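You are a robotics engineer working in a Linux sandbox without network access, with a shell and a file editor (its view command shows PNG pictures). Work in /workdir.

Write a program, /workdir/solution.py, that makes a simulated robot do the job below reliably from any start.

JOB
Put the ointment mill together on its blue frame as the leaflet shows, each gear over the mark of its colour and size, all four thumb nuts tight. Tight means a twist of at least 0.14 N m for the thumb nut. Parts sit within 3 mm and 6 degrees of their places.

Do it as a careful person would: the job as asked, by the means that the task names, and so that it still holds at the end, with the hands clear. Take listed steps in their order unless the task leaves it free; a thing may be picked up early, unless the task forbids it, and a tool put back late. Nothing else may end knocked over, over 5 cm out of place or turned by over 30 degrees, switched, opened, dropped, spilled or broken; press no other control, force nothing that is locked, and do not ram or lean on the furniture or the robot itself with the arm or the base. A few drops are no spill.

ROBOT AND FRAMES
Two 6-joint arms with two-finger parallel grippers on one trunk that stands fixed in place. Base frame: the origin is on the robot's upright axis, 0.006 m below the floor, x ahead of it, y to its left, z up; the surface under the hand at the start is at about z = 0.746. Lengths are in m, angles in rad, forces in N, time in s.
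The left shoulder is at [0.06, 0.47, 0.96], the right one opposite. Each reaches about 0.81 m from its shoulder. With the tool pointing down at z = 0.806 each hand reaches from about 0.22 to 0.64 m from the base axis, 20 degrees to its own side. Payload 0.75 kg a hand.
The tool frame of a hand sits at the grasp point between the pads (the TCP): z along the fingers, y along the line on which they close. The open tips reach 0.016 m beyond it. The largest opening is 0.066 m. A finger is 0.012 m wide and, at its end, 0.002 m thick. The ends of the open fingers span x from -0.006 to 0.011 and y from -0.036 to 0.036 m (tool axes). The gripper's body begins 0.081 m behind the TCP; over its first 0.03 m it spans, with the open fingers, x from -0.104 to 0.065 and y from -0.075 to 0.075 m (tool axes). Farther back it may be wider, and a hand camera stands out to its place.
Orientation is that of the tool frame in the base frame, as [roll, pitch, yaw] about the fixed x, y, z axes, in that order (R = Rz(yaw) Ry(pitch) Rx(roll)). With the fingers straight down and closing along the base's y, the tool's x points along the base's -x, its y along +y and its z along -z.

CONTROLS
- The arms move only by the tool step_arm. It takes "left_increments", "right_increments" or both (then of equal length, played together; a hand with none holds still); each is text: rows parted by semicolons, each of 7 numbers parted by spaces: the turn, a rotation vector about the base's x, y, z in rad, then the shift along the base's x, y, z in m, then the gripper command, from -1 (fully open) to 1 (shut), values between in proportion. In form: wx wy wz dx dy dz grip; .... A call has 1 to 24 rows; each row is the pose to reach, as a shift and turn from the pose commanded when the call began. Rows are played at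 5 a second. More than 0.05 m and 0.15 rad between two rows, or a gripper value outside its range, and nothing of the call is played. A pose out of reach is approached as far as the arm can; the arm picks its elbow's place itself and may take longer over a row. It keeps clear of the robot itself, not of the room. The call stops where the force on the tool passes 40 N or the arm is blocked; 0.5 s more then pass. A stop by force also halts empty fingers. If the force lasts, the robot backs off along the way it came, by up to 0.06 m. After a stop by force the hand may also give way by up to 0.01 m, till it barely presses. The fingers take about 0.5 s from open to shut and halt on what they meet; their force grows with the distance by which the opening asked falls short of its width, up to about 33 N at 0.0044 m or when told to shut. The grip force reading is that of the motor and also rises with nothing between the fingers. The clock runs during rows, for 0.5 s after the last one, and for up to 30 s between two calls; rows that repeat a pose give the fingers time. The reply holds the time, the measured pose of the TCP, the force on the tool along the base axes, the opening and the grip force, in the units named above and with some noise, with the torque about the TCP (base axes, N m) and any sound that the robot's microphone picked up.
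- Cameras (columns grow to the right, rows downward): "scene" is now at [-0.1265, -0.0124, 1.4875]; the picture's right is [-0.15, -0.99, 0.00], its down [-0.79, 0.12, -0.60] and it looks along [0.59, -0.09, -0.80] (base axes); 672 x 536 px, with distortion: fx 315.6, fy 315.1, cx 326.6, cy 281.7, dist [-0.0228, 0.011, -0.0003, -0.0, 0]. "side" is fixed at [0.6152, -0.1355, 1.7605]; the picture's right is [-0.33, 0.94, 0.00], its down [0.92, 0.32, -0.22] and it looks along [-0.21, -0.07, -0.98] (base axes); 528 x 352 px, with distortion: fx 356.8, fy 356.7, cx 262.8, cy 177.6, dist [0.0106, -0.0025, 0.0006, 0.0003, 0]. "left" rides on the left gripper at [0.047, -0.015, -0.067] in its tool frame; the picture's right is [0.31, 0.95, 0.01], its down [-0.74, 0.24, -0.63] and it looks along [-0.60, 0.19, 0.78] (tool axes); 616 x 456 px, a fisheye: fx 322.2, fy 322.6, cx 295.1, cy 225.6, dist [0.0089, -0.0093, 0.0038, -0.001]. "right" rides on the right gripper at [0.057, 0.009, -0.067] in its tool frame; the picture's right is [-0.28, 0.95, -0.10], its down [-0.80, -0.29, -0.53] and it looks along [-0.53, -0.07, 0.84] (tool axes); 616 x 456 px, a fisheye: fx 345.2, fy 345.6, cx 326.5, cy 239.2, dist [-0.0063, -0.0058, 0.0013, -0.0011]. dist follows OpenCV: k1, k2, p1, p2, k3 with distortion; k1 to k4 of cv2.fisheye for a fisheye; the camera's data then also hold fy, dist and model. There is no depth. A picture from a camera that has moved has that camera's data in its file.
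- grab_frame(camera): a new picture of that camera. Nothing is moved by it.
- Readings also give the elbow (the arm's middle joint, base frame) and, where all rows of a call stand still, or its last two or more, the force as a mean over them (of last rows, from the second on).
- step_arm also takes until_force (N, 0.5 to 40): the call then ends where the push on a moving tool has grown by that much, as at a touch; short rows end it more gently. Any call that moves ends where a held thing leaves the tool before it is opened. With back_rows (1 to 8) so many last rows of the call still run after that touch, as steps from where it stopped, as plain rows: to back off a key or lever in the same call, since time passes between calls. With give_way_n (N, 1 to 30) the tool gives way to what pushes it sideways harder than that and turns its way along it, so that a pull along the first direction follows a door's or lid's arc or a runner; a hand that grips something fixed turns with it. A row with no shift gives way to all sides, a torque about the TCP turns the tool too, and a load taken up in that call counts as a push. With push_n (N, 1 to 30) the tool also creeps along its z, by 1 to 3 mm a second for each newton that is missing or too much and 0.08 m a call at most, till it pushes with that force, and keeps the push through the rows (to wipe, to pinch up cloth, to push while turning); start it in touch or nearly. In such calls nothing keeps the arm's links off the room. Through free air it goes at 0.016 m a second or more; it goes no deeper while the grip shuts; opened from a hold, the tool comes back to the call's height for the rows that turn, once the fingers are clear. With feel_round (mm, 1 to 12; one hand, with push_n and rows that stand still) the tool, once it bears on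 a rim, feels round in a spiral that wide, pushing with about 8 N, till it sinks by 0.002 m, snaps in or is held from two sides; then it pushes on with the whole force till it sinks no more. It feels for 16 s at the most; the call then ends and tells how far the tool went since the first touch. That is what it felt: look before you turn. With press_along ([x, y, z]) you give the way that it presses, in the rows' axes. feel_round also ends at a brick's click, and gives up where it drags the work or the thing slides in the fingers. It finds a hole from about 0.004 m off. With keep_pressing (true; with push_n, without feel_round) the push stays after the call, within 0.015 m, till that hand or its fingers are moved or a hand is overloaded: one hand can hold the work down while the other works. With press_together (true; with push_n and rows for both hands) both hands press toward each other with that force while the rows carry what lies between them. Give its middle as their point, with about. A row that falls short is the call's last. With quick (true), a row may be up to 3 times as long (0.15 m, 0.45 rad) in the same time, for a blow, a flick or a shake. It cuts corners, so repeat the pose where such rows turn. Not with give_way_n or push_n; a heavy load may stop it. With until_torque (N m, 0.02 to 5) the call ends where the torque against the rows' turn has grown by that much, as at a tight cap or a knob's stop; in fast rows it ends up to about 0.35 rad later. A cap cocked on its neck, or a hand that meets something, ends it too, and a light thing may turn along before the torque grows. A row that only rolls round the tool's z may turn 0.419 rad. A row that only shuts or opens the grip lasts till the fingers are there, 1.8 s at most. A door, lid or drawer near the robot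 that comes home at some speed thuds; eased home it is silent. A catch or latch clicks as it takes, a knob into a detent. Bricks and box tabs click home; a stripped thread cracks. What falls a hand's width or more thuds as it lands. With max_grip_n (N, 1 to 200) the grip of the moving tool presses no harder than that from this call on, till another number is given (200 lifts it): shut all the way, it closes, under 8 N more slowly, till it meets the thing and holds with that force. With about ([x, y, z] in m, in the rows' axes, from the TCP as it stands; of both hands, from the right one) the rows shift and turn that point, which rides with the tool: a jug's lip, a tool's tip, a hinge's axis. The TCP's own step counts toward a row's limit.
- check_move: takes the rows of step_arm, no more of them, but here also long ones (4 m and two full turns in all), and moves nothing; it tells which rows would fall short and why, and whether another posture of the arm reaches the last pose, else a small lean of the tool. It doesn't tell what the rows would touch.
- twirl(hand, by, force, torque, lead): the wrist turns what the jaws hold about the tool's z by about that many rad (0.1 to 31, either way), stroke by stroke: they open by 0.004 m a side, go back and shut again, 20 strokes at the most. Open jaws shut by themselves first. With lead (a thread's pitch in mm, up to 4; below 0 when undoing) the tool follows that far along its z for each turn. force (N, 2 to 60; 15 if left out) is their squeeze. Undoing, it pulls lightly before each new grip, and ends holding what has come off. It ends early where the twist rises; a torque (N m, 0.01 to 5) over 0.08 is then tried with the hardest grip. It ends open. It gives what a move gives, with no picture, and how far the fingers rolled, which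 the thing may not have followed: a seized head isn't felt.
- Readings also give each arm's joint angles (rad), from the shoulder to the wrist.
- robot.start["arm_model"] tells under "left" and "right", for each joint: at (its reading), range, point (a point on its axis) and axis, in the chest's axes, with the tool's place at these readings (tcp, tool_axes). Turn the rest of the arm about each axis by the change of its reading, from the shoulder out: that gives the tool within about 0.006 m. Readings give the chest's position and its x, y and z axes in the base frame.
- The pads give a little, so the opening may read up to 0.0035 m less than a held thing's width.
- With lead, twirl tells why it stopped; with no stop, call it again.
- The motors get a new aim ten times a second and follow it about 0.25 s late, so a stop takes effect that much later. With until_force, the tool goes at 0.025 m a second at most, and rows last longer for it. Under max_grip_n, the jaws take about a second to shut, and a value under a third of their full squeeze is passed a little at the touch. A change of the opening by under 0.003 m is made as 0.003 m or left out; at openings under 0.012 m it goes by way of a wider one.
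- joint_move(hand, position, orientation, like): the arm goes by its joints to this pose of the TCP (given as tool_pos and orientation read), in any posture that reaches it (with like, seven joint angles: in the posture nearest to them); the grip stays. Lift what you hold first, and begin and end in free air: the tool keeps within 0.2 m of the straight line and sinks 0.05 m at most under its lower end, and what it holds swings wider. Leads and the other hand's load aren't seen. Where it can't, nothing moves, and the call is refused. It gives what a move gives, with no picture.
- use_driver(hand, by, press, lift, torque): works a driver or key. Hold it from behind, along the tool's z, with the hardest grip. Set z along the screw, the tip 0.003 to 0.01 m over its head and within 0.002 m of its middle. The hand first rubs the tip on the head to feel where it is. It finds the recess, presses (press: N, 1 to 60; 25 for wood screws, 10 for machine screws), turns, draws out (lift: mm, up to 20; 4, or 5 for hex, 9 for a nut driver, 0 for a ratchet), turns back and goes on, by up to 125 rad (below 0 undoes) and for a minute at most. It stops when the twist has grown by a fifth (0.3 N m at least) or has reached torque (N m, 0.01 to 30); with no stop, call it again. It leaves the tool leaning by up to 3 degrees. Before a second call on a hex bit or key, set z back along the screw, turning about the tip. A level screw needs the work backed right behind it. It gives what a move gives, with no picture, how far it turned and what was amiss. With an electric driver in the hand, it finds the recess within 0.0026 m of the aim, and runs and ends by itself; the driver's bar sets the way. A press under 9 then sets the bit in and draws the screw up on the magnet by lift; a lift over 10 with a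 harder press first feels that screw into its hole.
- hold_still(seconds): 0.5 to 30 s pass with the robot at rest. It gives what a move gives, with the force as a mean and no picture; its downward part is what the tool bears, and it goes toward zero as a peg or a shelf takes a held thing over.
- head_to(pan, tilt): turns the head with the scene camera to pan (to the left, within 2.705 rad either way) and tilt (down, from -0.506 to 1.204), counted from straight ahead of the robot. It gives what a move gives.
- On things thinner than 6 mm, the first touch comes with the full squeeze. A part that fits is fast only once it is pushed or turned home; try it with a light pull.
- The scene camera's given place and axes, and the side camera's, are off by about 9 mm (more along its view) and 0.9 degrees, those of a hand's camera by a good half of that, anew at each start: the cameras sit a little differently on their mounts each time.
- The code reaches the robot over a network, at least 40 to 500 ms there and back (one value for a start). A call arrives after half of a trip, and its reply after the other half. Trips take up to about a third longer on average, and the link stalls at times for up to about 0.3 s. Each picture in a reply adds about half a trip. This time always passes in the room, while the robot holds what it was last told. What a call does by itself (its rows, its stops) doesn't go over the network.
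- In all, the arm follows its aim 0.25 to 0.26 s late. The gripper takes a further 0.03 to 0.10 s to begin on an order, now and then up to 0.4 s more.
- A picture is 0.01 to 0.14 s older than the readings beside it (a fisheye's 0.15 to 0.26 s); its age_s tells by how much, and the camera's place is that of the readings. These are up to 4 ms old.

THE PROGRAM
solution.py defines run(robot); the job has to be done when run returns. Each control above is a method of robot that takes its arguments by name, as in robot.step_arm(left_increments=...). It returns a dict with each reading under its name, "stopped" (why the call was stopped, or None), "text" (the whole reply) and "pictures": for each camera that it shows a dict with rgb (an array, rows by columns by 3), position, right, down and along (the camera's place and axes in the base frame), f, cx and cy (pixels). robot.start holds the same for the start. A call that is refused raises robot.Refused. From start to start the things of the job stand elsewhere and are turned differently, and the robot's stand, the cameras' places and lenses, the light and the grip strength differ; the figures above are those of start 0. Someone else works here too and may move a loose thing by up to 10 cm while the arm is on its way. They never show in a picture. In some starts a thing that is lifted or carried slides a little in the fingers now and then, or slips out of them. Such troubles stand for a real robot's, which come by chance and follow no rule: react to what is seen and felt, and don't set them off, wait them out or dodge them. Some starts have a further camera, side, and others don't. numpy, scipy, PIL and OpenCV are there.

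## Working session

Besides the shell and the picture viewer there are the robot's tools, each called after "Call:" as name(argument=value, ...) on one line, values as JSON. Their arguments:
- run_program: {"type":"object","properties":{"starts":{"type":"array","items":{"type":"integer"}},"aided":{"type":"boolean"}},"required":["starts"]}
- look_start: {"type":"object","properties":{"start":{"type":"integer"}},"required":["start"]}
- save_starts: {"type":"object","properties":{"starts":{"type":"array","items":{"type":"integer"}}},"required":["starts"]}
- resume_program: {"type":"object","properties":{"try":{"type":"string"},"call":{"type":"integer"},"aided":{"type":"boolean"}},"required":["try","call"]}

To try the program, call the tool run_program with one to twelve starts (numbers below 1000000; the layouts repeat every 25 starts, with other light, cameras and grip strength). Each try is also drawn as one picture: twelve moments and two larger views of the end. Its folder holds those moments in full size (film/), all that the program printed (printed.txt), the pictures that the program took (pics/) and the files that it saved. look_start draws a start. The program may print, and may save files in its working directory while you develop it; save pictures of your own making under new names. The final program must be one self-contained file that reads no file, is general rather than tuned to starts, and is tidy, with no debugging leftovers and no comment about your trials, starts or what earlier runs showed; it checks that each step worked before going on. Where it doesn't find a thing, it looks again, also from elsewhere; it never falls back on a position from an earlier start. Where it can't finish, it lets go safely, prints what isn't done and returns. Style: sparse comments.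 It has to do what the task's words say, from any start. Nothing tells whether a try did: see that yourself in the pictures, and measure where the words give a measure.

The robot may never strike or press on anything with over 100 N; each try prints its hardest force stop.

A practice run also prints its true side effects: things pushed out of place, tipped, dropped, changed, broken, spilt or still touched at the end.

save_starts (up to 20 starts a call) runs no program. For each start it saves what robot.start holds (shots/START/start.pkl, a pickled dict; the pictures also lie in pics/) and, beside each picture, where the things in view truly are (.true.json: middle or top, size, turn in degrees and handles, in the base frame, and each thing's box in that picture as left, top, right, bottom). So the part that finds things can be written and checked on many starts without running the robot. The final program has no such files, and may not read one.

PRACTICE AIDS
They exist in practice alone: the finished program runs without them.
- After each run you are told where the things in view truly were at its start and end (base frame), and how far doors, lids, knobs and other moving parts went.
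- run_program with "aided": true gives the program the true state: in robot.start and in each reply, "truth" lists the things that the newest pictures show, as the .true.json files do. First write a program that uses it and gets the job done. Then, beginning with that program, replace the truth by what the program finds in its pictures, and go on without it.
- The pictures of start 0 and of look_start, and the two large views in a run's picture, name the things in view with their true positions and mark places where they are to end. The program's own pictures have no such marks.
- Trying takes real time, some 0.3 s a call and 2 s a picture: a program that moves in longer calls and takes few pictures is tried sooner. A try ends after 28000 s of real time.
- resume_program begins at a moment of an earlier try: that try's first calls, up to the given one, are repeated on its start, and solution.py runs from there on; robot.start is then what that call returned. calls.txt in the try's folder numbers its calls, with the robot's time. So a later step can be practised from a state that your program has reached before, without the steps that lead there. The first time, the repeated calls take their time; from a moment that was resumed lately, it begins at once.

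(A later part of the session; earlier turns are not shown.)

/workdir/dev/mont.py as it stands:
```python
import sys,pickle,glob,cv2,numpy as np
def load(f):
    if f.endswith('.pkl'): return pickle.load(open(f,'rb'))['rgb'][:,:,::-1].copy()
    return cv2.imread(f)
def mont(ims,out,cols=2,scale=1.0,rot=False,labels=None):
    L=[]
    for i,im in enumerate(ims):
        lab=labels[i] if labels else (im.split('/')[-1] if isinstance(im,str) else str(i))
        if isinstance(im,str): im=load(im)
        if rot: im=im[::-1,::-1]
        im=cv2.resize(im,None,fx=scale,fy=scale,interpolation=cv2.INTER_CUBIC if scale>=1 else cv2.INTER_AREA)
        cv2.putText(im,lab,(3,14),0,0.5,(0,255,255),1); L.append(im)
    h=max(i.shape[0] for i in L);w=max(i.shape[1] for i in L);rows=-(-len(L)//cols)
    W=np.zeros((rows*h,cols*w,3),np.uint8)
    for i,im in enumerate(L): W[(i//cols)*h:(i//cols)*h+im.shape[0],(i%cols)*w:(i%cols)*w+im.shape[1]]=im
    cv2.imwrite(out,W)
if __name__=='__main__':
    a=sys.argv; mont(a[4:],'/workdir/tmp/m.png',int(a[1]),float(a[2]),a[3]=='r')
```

Call:
run_program(starts=[0], aided=true)

```text
start 0: the program ran to its end; ended at 98 s after 83 calls; force stops 0; side effects: none; picture: runs/005_start0/film.png
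truly, at the start (base frame, m): mill frame middle [0.499, -0.168, 0.81], turned -109.0 degrees; drive roller middle [0.61, 0.077, 0.784], turned -94.0 degrees; feed roller middle [0.492, 0.092, 0.783], turned -94.0 degrees; outlet roller middle [0.55, 0.073, 0.786], turned -94.0 degrees; clamp bar middle [0.595, -0.354, 0.756], turned -94.0 degrees; gear guard middle [0.57, -0.433, 0.803], turned -94.0 degrees; clamp bar middle [0.544, -0.392, 0.756], turned -91.0 degrees; gear guard middle [0.525, -0.488, 0.803], turned 89.0 degrees; hopper middle [0.319, -0.372, 0.766], turned -107.0 degrees; outlet chute middle [0.413, -0.332, 0.78], turned -3.0 degrees; catch pot middle [0.305, -0.049, 0.761], turned -65.0 degrees; thumb nut middle [0.312, 0.009, 0.753], turned -159.0 degrees; thumb nut middle [0.425, 0.017, 0.753], turned 169.0 degrees; thumb nut middle [0.334, 0.055, 0.753], turned -168.0 degrees; thumb nut middle [0.421, 0.107, 0.753], turned -163.0 degrees; roller cradle middle [0.55, 0.08, 0.759], turned -94.0 degrees
truly, at the end (base frame, m): mill frame middle [0.488, -0.18, 0.81], turned -108.0 degrees; drive roller middle [0.61, 0.077, 0.784], turned -94.0 degrees; feed roller middle [0.492, 0.092, 0.783], turned -94.0 degrees; outlet roller middle [0.55, 0.073, 0.786], turned -94.0 degrees; clamp bar middle [0.595, -0.354, 0.756], turned -94.0 degrees; gear guard middle [0.57, -0.433, 0.803], turned -94.0 degrees; clamp bar middle [0.544, -0.392, 0.756], turned -91.0 degrees; gear guard middle [0.525, -0.488, 0.803], turned 89.0 degrees; hopper middle [0.319, -0.372, 0.766], turned -107.0 degrees; outlet chute middle [0.413, -0.332, 0.78], turned -3.0 degrees; catch pot middle [0.305, -0.049, 0.761], turned -65.0 degrees; thumb nut middle [0.312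, 0.009, 0.753], turned -159.0 degrees; thumb nut middle [0.425, 0.017, 0.753], turned 169.0 degrees; thumb nut middle [0.334, 0.055, 0.753], turned -168.0 degrees; thumb nut middle [0.421, 0.107, 0.753], turned -163.0 degrees; ointment mill leaflet middle [0.768, -0.091, 0.882], turned -90.0 degrees
r mm [-1.5367  0.4747 -5.6679] deg [-0.1854  0.6959  0.4613] F [-5.6, -4.8, 1.3] []
go right [ 0.3518 -0.3284  0.8493] err mm [ 1.9773 -2.2738 -2.1002] deg [-1.2379  0.8043 -0.5797] F [7.9, 4.7, -3.4] []
go right [ 0.3606 -0.271   0.8584] err mm [-0.2956 -0.5358  3.069 ] deg [-1.043  -0.9002  0.3348] F [-5.0, -6.2, 0.1] []
go right [ 0.4128 -0.2404  0.8754] err mm [-1.01    0.9121 -1.2919] deg [-0.3568  0.1716 -0.0381] F [-8.2, -6.5, 0.3] []
go right [ 0.45 -0.33  0.95] err mm [-0.7 -0.6 -9.4] deg [-0.0716  2.5217 -0.8912] F [-0.5, 0.5, -5.4] []
go right [ 0.56   -0.363   0.8977] err mm [-0.3967  2.832   4.725 ] deg [ 0.7726 -1.2611 -0.4084] F [-21.0, -4.2, -1.9] []
go right [ 0.468  -0.3617  0.8818] err mm [ 2.0712 -1.7256 -1.2691] deg [-0.4895  1.1433  0.5139] F [11.5, 2.7, -3.1] []
go right [ 0.4435 -0.4524  0.9184] err mm [-2.1309  1.1532  0.5623] deg [ 0.0871 -0.1146 -0.0069] F [10.8, 0.7, -0.5] []
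go right [ 0.5447 -0.4551  0.9221] err mm [0.5893 0.2685 1.4808] deg [ 0.0821 -0.8024 -0.3554] F [-19.0, -0.3, -3.1] []
go right [ 0.4813 -0.3783  0.9184] err mm [ 1.4923 -1.0038 -3.2377] deg [-1.0544  1.2356  0.2114] F [12.3, 4.3, -1.4] []
go right [ 0.5576 -0.3535  0.9184] err mm [-2.562   1.4248  4.3623] deg [-1.432  -0.7418  0.2055] F [-14.0, -5.1, -1.0] []
go right [ 0.4803 -0.4524  0.9451] err mm [ 2.6683 -0.7468 -5.0583] deg [ 0.7308  1.7723 -0.618 ] F [11.1, 0.7, -0.8] []
go right [ 0.4632 -0.5384  0.9073] err mm [-0.065   0.933   8.2332] deg [ 1.0735 -0.0498 -0.1161] F [5.1, -1.2, 0.1] []
go right [ 0.5423 -0.5859  0.8951] err mm [-0.553   1.2839  0.176 ] deg [0.9174 0.3282 0.0458] F [-12.8, 6.7, -0.2] []
go right [ 0.45 -0.3   1.  ] err mm [ 0.6 -1.3 -1.6] deg [-1.0734  1.1959  0.7899] F [-10.3, -3.9, -3.0] []
go right [ 0.499 -0.168  0.95 ] err mm [-1.7 -2.4 -1.9] deg [ 0.2364  0.6817 -0.1601] F [-13.4, -8.9, -2.3] []
go right [ 0.499 -0.168  0.95 ] err mm [ 1.1 -1.2 -0.5] deg [-0.0187  0.6485  0.0105] F [-14.2, -10.9, -4.1] []
go right [ 0.499 -0.168  0.81 ] err mm [0.4 2.4 4.1] deg [ 0.4531 -0.7973  0.18  ] F [1.8, -0.5, 3.4] []
go right [ 0.499 -0.168  0.81 ] err mm [-3.3  0.4 -3.5] deg [-0.1129  0.3774  0.2403] F [-12.1, -8.0, 1.7] []
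[0.4888, -0.1877, 0.7936] [15.0, 9.0, -5.4] [([0.499, -0.168, 0.81], -109.0)]
[0.4828, -0.1964, 0.7965] [17.5, 12.4, -7.0] [([0.499, -0.168, 0.81], -109.0)]
[0.4762, -0.2004, 0.8041] [19.3, 17.4, -5.1] [([0.495, -0.172, 0.81], -108.0)]
[0.47, -0.2089, 0.8089] [17.0, 18.0, -3.5] [([0.488, -0.179, 0.81], -108.0)]
```

```bash
cd /workdir; python3 dev/mont.py 2 1.5 r runs/005_start0/shot0[0135].pkl
```

```text
(no output)
```

View /workdir/tmp/m.png

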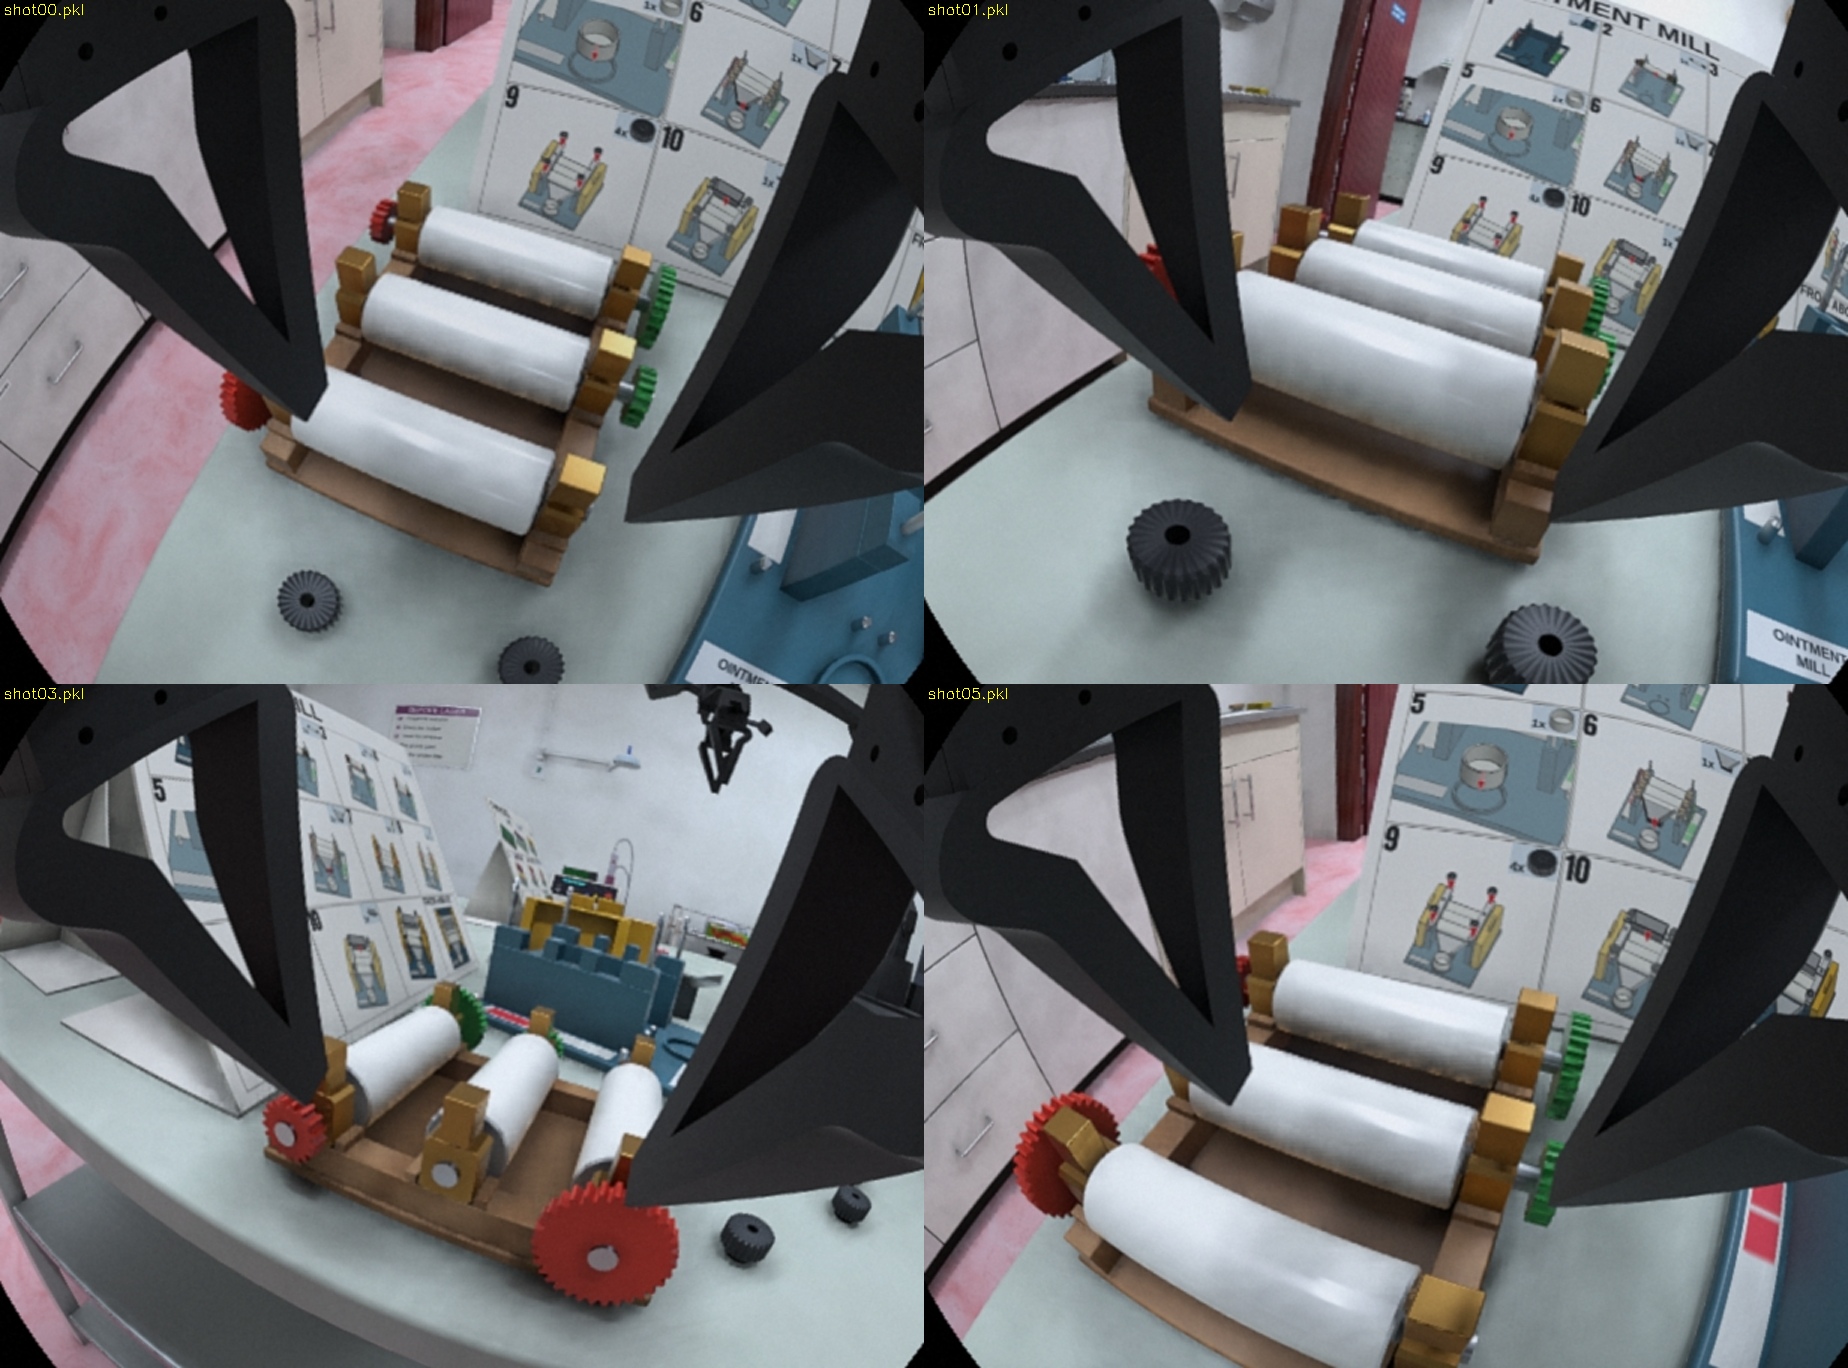

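```bash
cd /workdir; python3 dev/mont.py 3 1.0 r runs/005_start0/shot{09,12,13,14,15,16,17,18,19}.pkl
```

```text
(no output)
```

View /workdir/tmp/m.png

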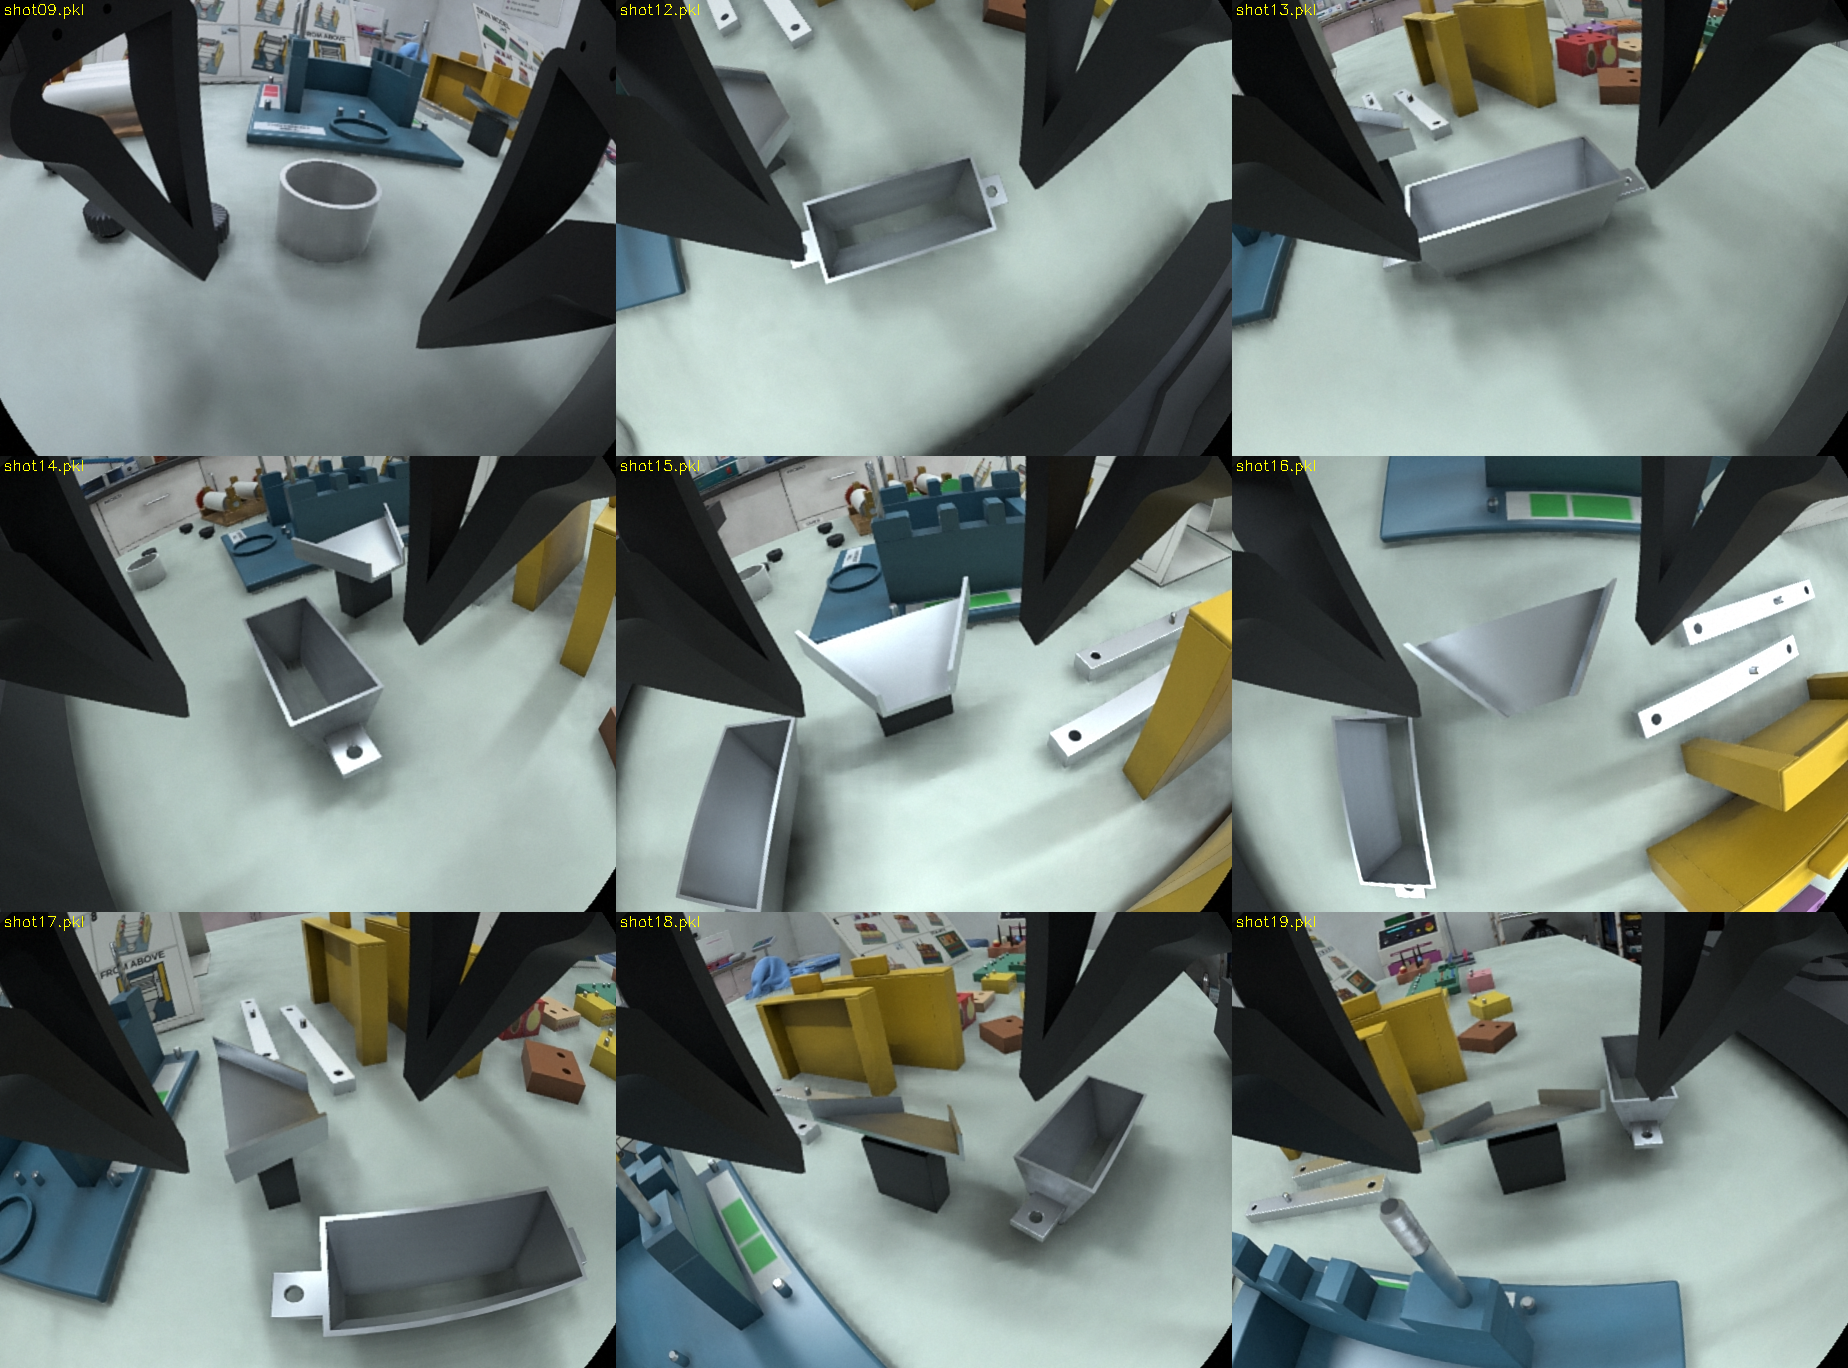

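```bash
cd /workdir; python3 dev/mont.py 3 1.0 r runs/005_start0/shot{20,22,23,24,25,27,28,11,31}.pkl
```

```text
(no output)
```

View /workdir/tmp/m.png

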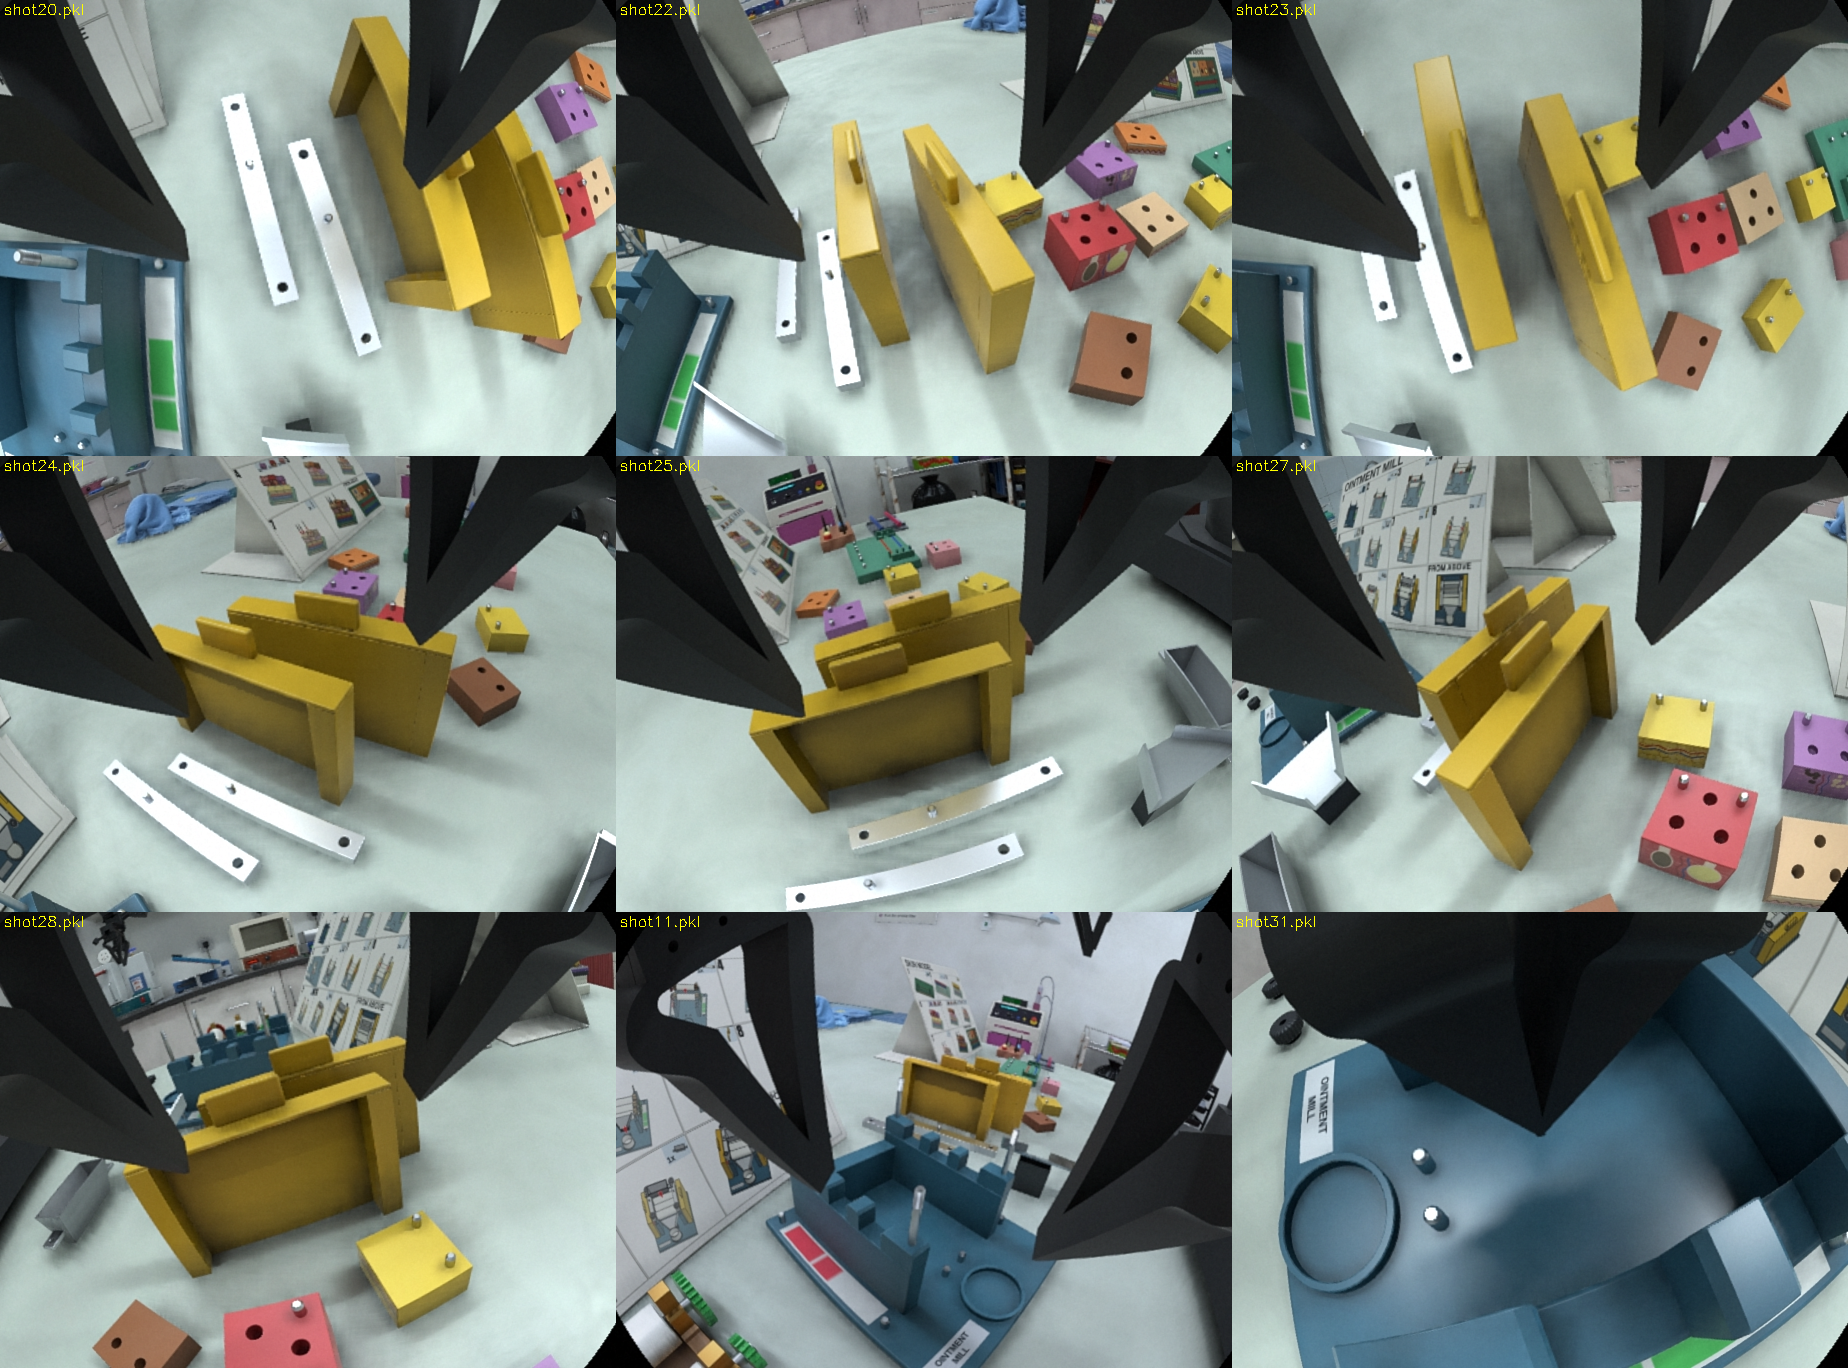

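```bash
cd /workdir; cat > dev/lay.py <<'EOF'
import json,glob,numpy as np,cv2
def things(i):
    T={}
    for f in glob.glob(f'/workdir/shots/{i}/pics/*.true.json'):
        for o in json.load(open(f))['things']: T[(o['name'],tuple(o['centre']))]=o
    return list(T.values())
S=350
def px(x,y): return int((0.45-y)*S),int((0.9-x)*S)
def draw(i):
    im=np.full((int(0.75*S),int(1.08*S),3),255,np.uint8)
    for y in (.47,-.47): cv2.circle(im,px(.06,y),int(.58*S),(150,150,150),1)
    for o in things(i):
        a=np.radians(o['yaw']);R=np.array([[np.cos(a),-np.sin(a)],[np.sin(a),np.cos(a)]])
        P=np.array([[1,1],[1,-1],[-1,-1],[-1,1]])*np.array(o['size'][:2])/2@R.T+o['centre'][:2]
        col={'mill frame':(200,80,0),'gear guard':(0,170,220),'thumb nut':(0,0,0),'catch pot':(200,0,200),'outlet chute':(0,0,255),'hopper':(0,150,0),'clamp bar':(90,90,90),'drive roller':(200,0,0),'feed roller':(0,0,255),'outlet roller':(0,180,0)}.get(o['name'],(170,170,120))
        cv2.polylines(im,[np.array([px(*p) for p in P])],True,col,1)
        cv2.line(im,px(*o['centre'][:2]),px(*(o['centre'][:2]+R[:,0]*0.02)),col,1)
    cv2.putText(im,str(i),(3,14),0,0.5,(0,0,0),1); cv2.rectangle(im,(0,0),im.shape[1::-1],(0,0,0))
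    return im
if __name__=='__main__':
    L=[draw(i) for i in range(25)]
    cv2.imwrite('/workdir/tmp/m.png',np.vstack([np.hstack(L[5*k:5*k+5]) for k in range(5)]))
    names={}
    for i in range(25):
        T=things(i); s=[o for o in T if o['name']=='mill frame'][0]['size']; s=(s[0]+s[1]+s[2])/(0.195+0.228+0.128)
        for o in T: names.setdefault(o['name'],[]).append(list(np.array(o['size'])/s)+[o['tilt'],s,o['yaw']])
    for n,v in names.items():
        v=np.array(v); print(n,len(v),(v[:,:3].mean(0)*1000).round(2),v[:,3].max(),v[:,4].min().round(3),v[:,4].max().round(3), sorted(v[:,5].astype(int).tolist()) if n in('clamp bar','gear guard','hopper','outlet chute','drive roller','feed roller','outlet roller') else '')
EOF
python3 dev/lay.py
```

```text
mill frame 25 [195.17 227.67 128.17] 0.0 0.967 1.045 
drive roller 25 [168.38  42.08  49.79] 0.0 0.967 1.045 [-115, -106, -106, -105, -103, -102, -101, -101, -100, -99, -98, -97, -96, -94, -94, -93, -92, -91, -86, -83, -82, -81, -81, -80, 91]
feed roller 25 [154.12  44.04  50.66] 0.0 0.967 1.045 [-115, -106, -105, -104, -103, -102, -101, -101, -100, -99, -98, -97, -95, -94, -94, -93, -92, -91, -89, -86, -83, -82, -81, -81, -80]
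outlet roller 25 [154.12  34.5   46.  ] 0.0 0.967 1.045 [-115, -106, -106, -104, -103, -102, -101, -101, -100, -99, -98, -97, -95, -94, -94, -93, -92, -91, -90, -86, -83, -82, -81, -81, -80]
clamp bar 50 [ 17.25 153.12  20.2 ] 0.0 0.967 1.045 [-108, -106, -105, -103, -102, -102, -100, -99, -99, -98, -98, -96, -96, -94, -94, -94, -94, -91, -91, -91, -91, -91, -91, -90, -90, -89, -89, -88, -88, -88, -87, -87, -87, -87, -86, -85, -84, -83, -82, -81, -80, -80, -79, -79, -79, -77, -76, -75, -71, -67]
gear guard 50 [ 21.08 157.03 115.79] 0.0 0.967 1.045 [-113, -105, -101, -100, -100, -98, -96, -94, -94, -94, -93, -92, -87, -86, -85, -84, -84, -84, -82, -78, -77, -76, -75, -72, -71, 60, 73, 73, 74, 76, 79, 79, 80, 82, 84, 84, 85, 87, 89, 89, 89, 92, 93, 95, 97, 97, 101, 102, 106, 107]
hopper 25 [135.87  44.04  40.21] 0.0 0.967 1.045 [-123, -123, -120, -118, -111, -111, -109, -107, -105, -103, -96, -92, -88, -88, -87, -87, -81, -78, -73, -71, -70, -69, -63, -63, -41]
outlet chute 25 [92.79 42.08 69.88] 0.0 0.967 1.045 [-37, -31, -21, -18, -17, -17, -15, -13, -12, -11, -10, -8, -6, -4, -3, 2, 4, 4, 8, 8, 9, 9, 16, 16, 21]
catch pot 25 [47.83 47.83 30.7 ] 0.0 0.967 1.045 
thumb nut 100 [24.91 23.71 15.29] 0.0 0.967 1.045 
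roller cradle 13 [137.75 172.27  27.75] 0.0 0.969 1.042 
epidermis block 10 [52.72 46.72 17.87] 0.0 0.967 1.045 
```

View /workdir/tmp/m.png

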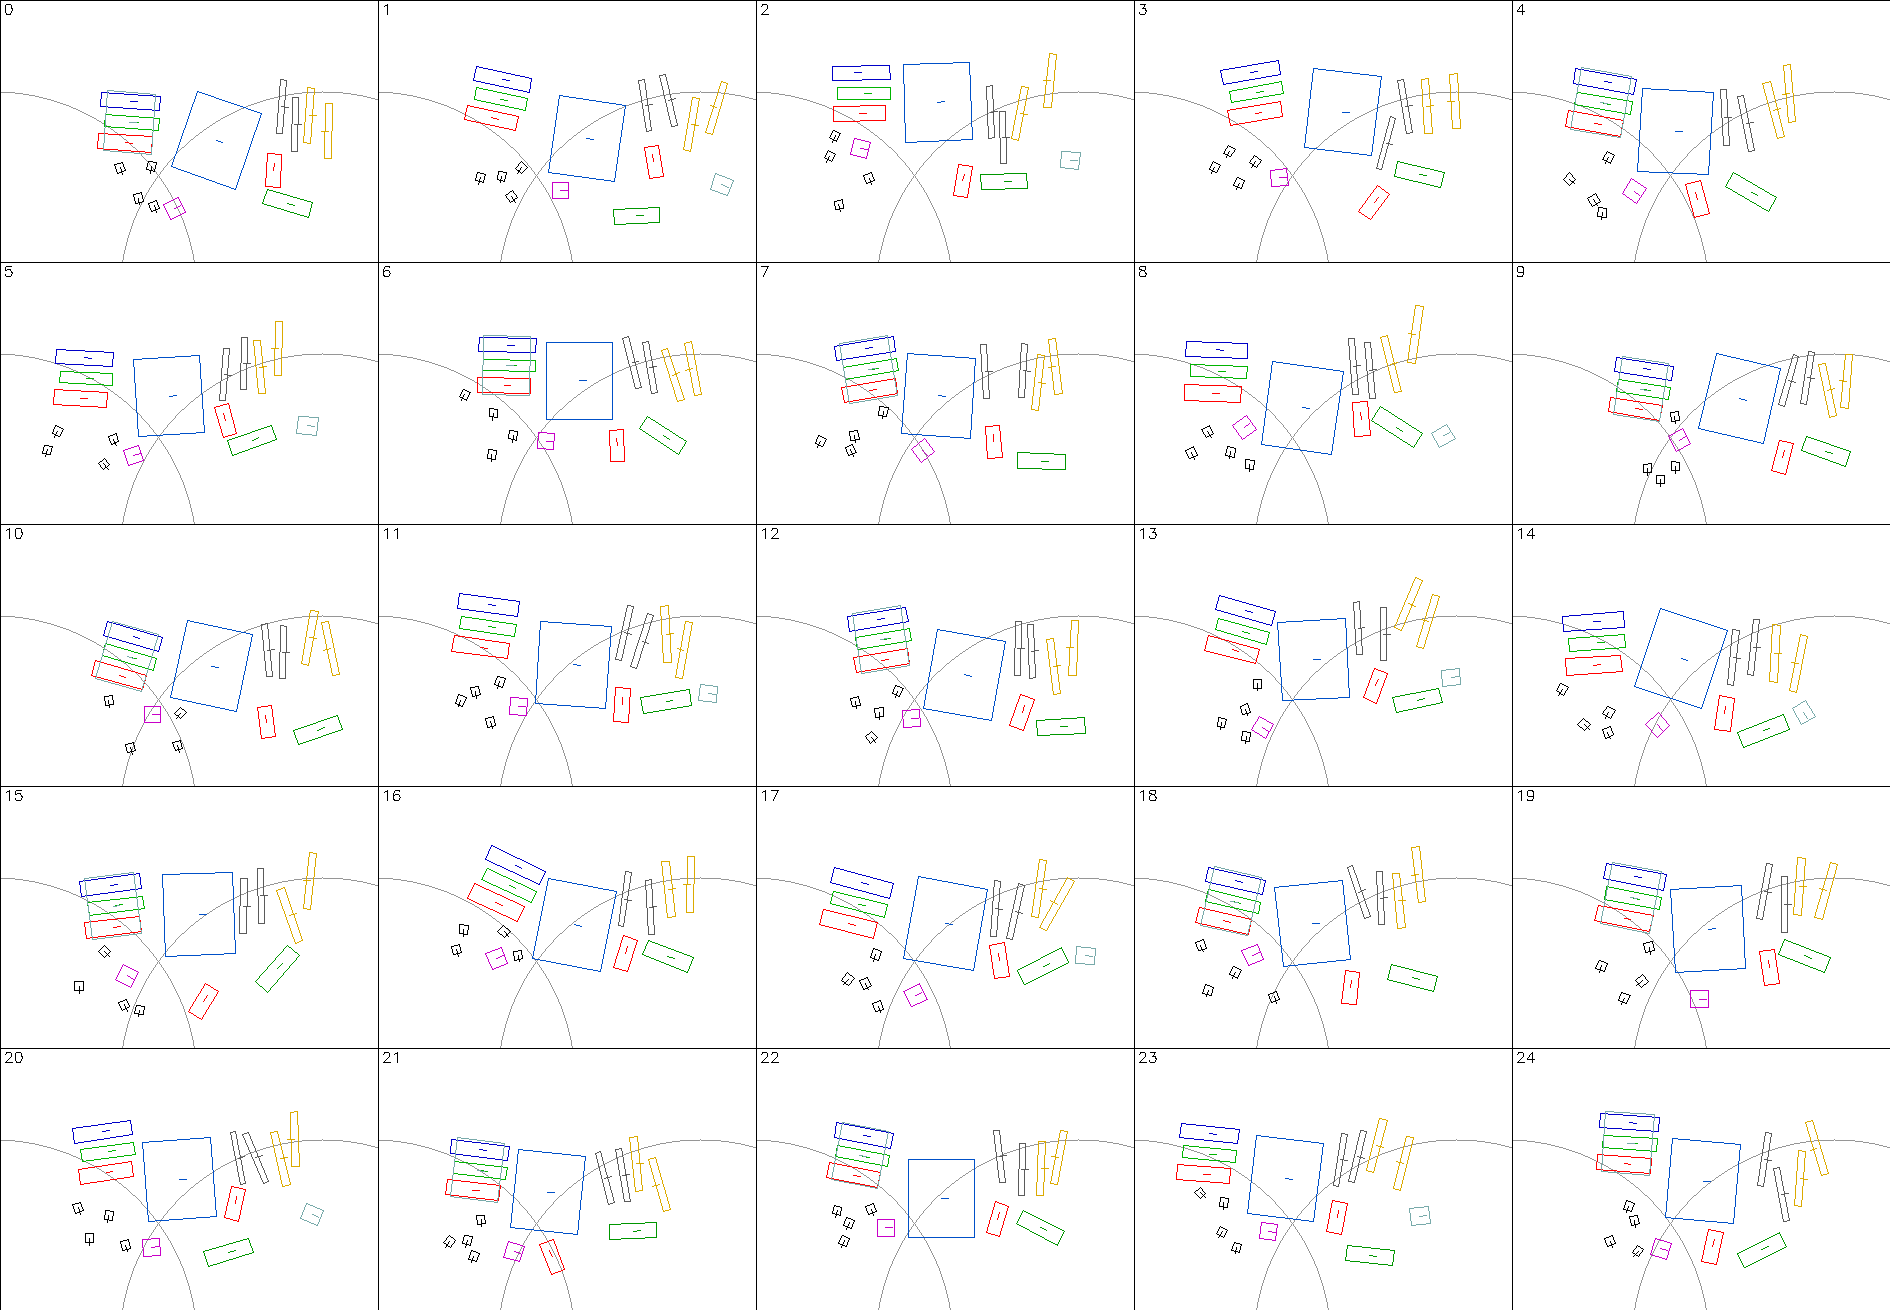

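```bash
cd /workdir; cat > dev/tri.py <<'EOF'
import pickle,numpy as np,cv2
from scipy.optimize import least_squares
from scipy.spatial.transform import Rotation as Rot
np.set_printoptions(precision=1,suppress=True,linewidth=200)
def proj(p,Pc):
    r=np.hypot(Pc[...,0],Pc[...,1]);t=np.arctan2(r,Pc[...,2]);k=p['dist'];t2=t*t
    d=t*(1+t2*(k[0]+t2*(k[1]+t2*(k[2]+t2*k[3]))))/r
    return np.stack([p['f']*Pc[...,0]*d+p['cx'],p['fy']*Pc[...,1]*d+p['cy']],-1)
obs=[]
def add(f,org,sc,**pts):
    for n,(X,Y) in pts.items():
        obs.append((f,n,615-((X-org[0]+.5)/sc-.5),455-((Y-org[1]+.5)/sc-.5)))
A='runs/004_start0/shot%02d.pkl';B='runs/005_start0/shot%02d.pkl'
add(A%2,(0,0),1.5,f_nl=(254,539),f_nr=(584,538),f_fl=(278,190),f_fr=(560,190),f_c1=(398,421),f_c2=(439,421),f_gnl=(272,419),f_gnr=(563,420),f_gfl=(291,198),f_gfr=(547,198),f_ring=(419,496),f_sfl=(293,91),f_sfr=(549,95),f_snr=(580,381),f_rw1=(332,161),f_rw2=(332,188),f_rw3=(507,190),f_wb=(330,425),f_lab1=(259,491),f_lab2=(360,527),b_1f=(583,86),b_1n=(724,280),h_e1=(727,512),h_c1=(756,474),h_c2=(760,543),h_c3=(853,456),h_c4=(854,514),c_t1=(697,311),c_t2=(748,470),c_t3=(749,347),c_t4=(765,399),n_1=(167,554),n_2=(66,580))
add(A%3,(924,0),1.5,f_nl=(1157,548),f_nr=(1546,550),f_fr=(1494,220),f_c1=(1325,416),f_c2=(1369,416),f_gnl=(1196,414),f_gnr=(1509,412),f_sfl=(1233,100),f_sfr=(1448,84),f_snr=(1486,258),f_bnr=(1477,333),f_bfr=(1445,150),f_ring=(1345,499),f_rw2=(1272,204),f_rw3=(1431,197),f_rw1=(1272,186),f_wb=(1254,427),f_lab1=(1172,493),f_lab2=(1275,535),b_1f=(1513,143),b_1n=(1673,283),h_e1=(1720,510),n_1=(1062,553),n_2=(953,578))
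add(A%4,(0,684),1.5,f_nl=(207,1097),f_nr=(443,1318),f_fr=(674,998),f_c1=(372,1083),f_c2=(403,1107),f_gnr=(513,1187),f_gfr=(650,993),f_snr=(463,1034),f_snl=(256,905),f_sfl=(441,770),f_bnr=(471,1097),f_bnl=(287,963),f_bfl=(451,828),f_ring=(338,1158),f_wb=(325,1054),f_s1=(531,1186),f_s2=(657,1018),f_g1=(546,1161),f_g2=(573,1127),f_g3=(577,1122),f_g4=(616,1070),f_g5=(524,1143),b_1f=(762,929),b_1n=(751,1084),b_2f=(807,994),b_2n=(804,1180),b_1p=(765,971),n_1=(74,1207),n_2=(54,1152))
add(A%5,(924,684),1.5,f_nl=(1202,972),f_nr=(1196,1240),f_fr=(1611,1157),f_c1=(1302,1042),f_gnr=(1319,1195),f_gfr=(1588,1132),f_snr=(1260,1036),f_sfr=(1615,961),f_snl=(1258,849),f_sfl=(1510,800),f_bnr=(1290,1093),f_bfr=(1597,1027),f_bnl=(1275,905),f_bfl=(1504,863),f_s1=(1340,1209),f_s2=(1574,1158),f_g1=(1369,1204),f_g2=(1412,1196),f_g3=(1420,1194),f_g4=(1495,1176),f_g5=(1366,1174),b_1f=(1772,1152),b_1n=(1604,1289),b_2f=(1755,1252),b_1p=(1727,1195),f_t1=(1352,885),f_t2=(1371,881),f_t3=(1411,873),f_t4=(1431,869),n_1=(1185,926),n_2=(1162,876))
add(B%20,(0,0),1,b_1f=(235,106),b_1n=(282,287),b_2f=(303,154),b_2n=(366,338),b_1p=(249,161),f_gfr=(159,264),f_gnr=(185,446),f_sfr=(17,257),f_g1=(178,430),f_g2=(177,399),f_g4=(173,339),g_1=(351,19),g_2=(386,16),g_3=(460,309),g_4=(490,299))
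add(B%23,(1232,0),1,b_1n=(1383,305),b_2f=(1406,185),b_2n=(1456,357),f_gfr=(1283,283),f_gnr=(1307,447),g_1=(1414,62),g_2=(1449,55),g_3=(1479,349),g_4=(1517,342),g_t1=(1455,130),g_t2=(1476,214))
add(B%25,(616,456),1,b_1f=(800,897),b_1n=(1003,849),b_2f=(864,834),b_2n=(1045,770),g_1=(750,729),g_2=(752,711),g_3=(1011,659),g_4=(1001,643),g_t1=(831,662),g_t2=(903,645),g_p1=(980,673),g_p2=(987,767),g_p3=(1009,762))
add(B%24,(0,456),1,b_1f=(115,771),b_1n=(238,863),b_2f=(182,765),b_2n=(344,842),g_3=(334,704),g_4=(353,686),g_t1=(199,619),g_t2=(252,633),g_p1=(308,700),g_p2=(321,795),g_p3=(339,803))
add(B%12,(616,0),1,h_c1=(804,203),h_c2=(827,282),h_c3=(971,157),h_c4=(996,229),h_e2=(991,191),b_1n=(719,17),b_2n=(794,28),h_a1=(1001,174),h_a2=(1008,203))
add(B%14,(0,456),1,h_c1=(306,597),h_c2=(244,620),h_c3=(382,687),h_c4=(293,726),h_e2=(354,751),h_a1=(381,757),h_a2=(343,775),c_t1=(386,504),c_t2=(293,538),c_t3=(403,552),c_t4=(370,568))
add(B%15,(616,456),1,c_t1=(967,577),c_t2=(797,632),c_t3=(953,669),c_t4=(879,697),c_f1=(959,598),c_f3=(955,688),c_f4=(882,712),c_p1=(886,736),c_p2=(953,712),b_1n=(1095,656),b_2n=(1074,735),b_1p=(1173,612),h_c1=(796,718),h_c2=(726,725))
add(B%16,(1232,456),1,c_t1=(1615,579),c_t2=(1406,645),c_t3=(1578,694),c_t4=(1505,716),c_f1=(1604,588),b_1n=(1698,628),b_2n=(1656,719),b_1f=(1806,590),b_2f=(1789,649),f_gnr=(1492,501),f_nr=(1381,537),f_g1=(1531,516),f_g4=(1632,519),h_c2=(1333,718),h_c3=(1434,887),h_c4=(1361,883))
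add(B%17,(0,912),1,c_t1=(214,1037),c_t2=(225,1155),c_t3=(307,1075),c_t4=(326,1114),c_f4=(327,1137),c_p1=(300,1201),c_p3=(270,1209),h_c1=(320,1218),h_c2=(324,1335),h_c3=(549,1187),h_c4=(585,1278),h_e1=(293,1294),b_2n=(338,1073),b_2f=(288,1009),f_nr=(106,1296),f_c2=(37,1174),f_c1=(19,1173))
add(B%18,(616,912),1,c_p3=(934,1212),c_p4=(878,1189),c_p1=(948,1195),c_t2=(959,1132),c_t4=(950,1106),c_t3=(903,1098),h_c1=(1015,1157),h_c2=(1095,1192),h_c3=(1089,1076),h_c4=(1146,1095),h_e1=(1035,1216),g_3=(868,993),g_1=(756,1003),g_p3=(886,1095))
add(B%19,(1232,912),1,c_p3=(1565,1180),c_p4=(1504,1194),c_t2=(1600,1092),c_t4=(1539,1090),c_t3=(1491,1102),h_e1=(1647,1135),b_1n=(1374,1184),b_1f=(1253,1207),f_nr=(1679,1281),f_snr=(1391,1208),f_gnr=(1528,1303))
files=sorted({o[0] for o in obs});pics={f:pickle.load(open(f,'rb')) for f in files}
names=sorted(n for n in {o[1] for o in obs} if sum(o[1]==n for o in obs)>1);obs=[o for o in obs if o[1] in names]
R0={f:np.array([p['right'],p['down'],p['along']]).T for f,p in pics.items()}
S=0.957e-3
pose={'f':([.499,-.168,.746],-109),'b':([.595,-.354,.746],-94),'g':([.57,-.433,.746],-94),'h':([.319,-.372,.746],-107),'c':([.413,-.332,.746],-3),'n':([.425,.017,.746],0)}
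Rz=lambda d:Rot.from_euler('z',d,degrees=True).as_matrix()
known={'f_nl':(-102,-119,10),'f_nr':(102,-119,10),'f_fl':(-102,119,10),'f_fr':(102,119,10)}
def res(x):
    C=x[:6*len(files)].reshape(-1,6);P=x[6*len(files):].reshape(-1,3);r=[]
    for f,n,u,v in obs:
        c=C[files.index(f)];R=Rot.from_rotvec(c[3:]).as_matrix()@R0[f]
        r+=list(proj(pics[f],R.T@(P[names.index(n)]-pics[f]['position']-c[:3]))-[u,v])
    r+=list((C/[.02,.02,.02,.1,.1,.1]).ravel())
    for n,k in known.items(): r+=list((P[names.index(n)]-pose['f'][0]-Rz(-109)@np.array(k)*S)/.001)
    return np.array(r)
x0=np.r_[np.zeros(6*len(files)),np.array([np.array(pose[n[0]][0])+[0,0,.03] for n in names]).ravel()]
s=least_squares(res,x0,x_scale=.01);s=least_squares(res,s.x,loss='soft_l1',x_scale=.01)
C=s.x[:6*len(files)].reshape(-1,6);P=s.x[6*len(files):].reshape(-1,3)
e=np.hypot(*s.fun[:2*len(obs)].reshape(-1,2).T)
for f,c in zip(files,C): print(f,c[:3]*1000,np.degrees(c[3:]))
for n,p in zip(names,P): print(n,Rz(pose[n[0]][1]).T@(p-pose[n[0]][0])/S,'e%.1f'%max(e[i] for i,o in enumerate(obs) if o[1]==n),end=' | ')
pickle.dump({f:(pics[f]['position']+c[:3],Rot.from_rotvec(c[3:]).as_matrix()@R0[f]) for f,c in zip(files,C)},open('dev/cams0.pkl','wb'))
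EOF
python3 dev/tri.py
```

```text
Traceback (most recent call last):
  File "/workdir/dev/tri.py", line 45, in <module>
    s=least_squares(res,x0,x_scale=.01);s=least_squares(res,s.x,loss='soft_l1',x_scale=.01)
  File "/workdir/dev/tri.py", line 42, in res
    for n,k in known.items(): r+=list((P[names.index(n)]-pose['f'][0]-Rz(-109)@np.array(k)*S)/.001)
                                         ~~~~~~~~~~~^^^
ValueError: 'f_fl' is not in list
```

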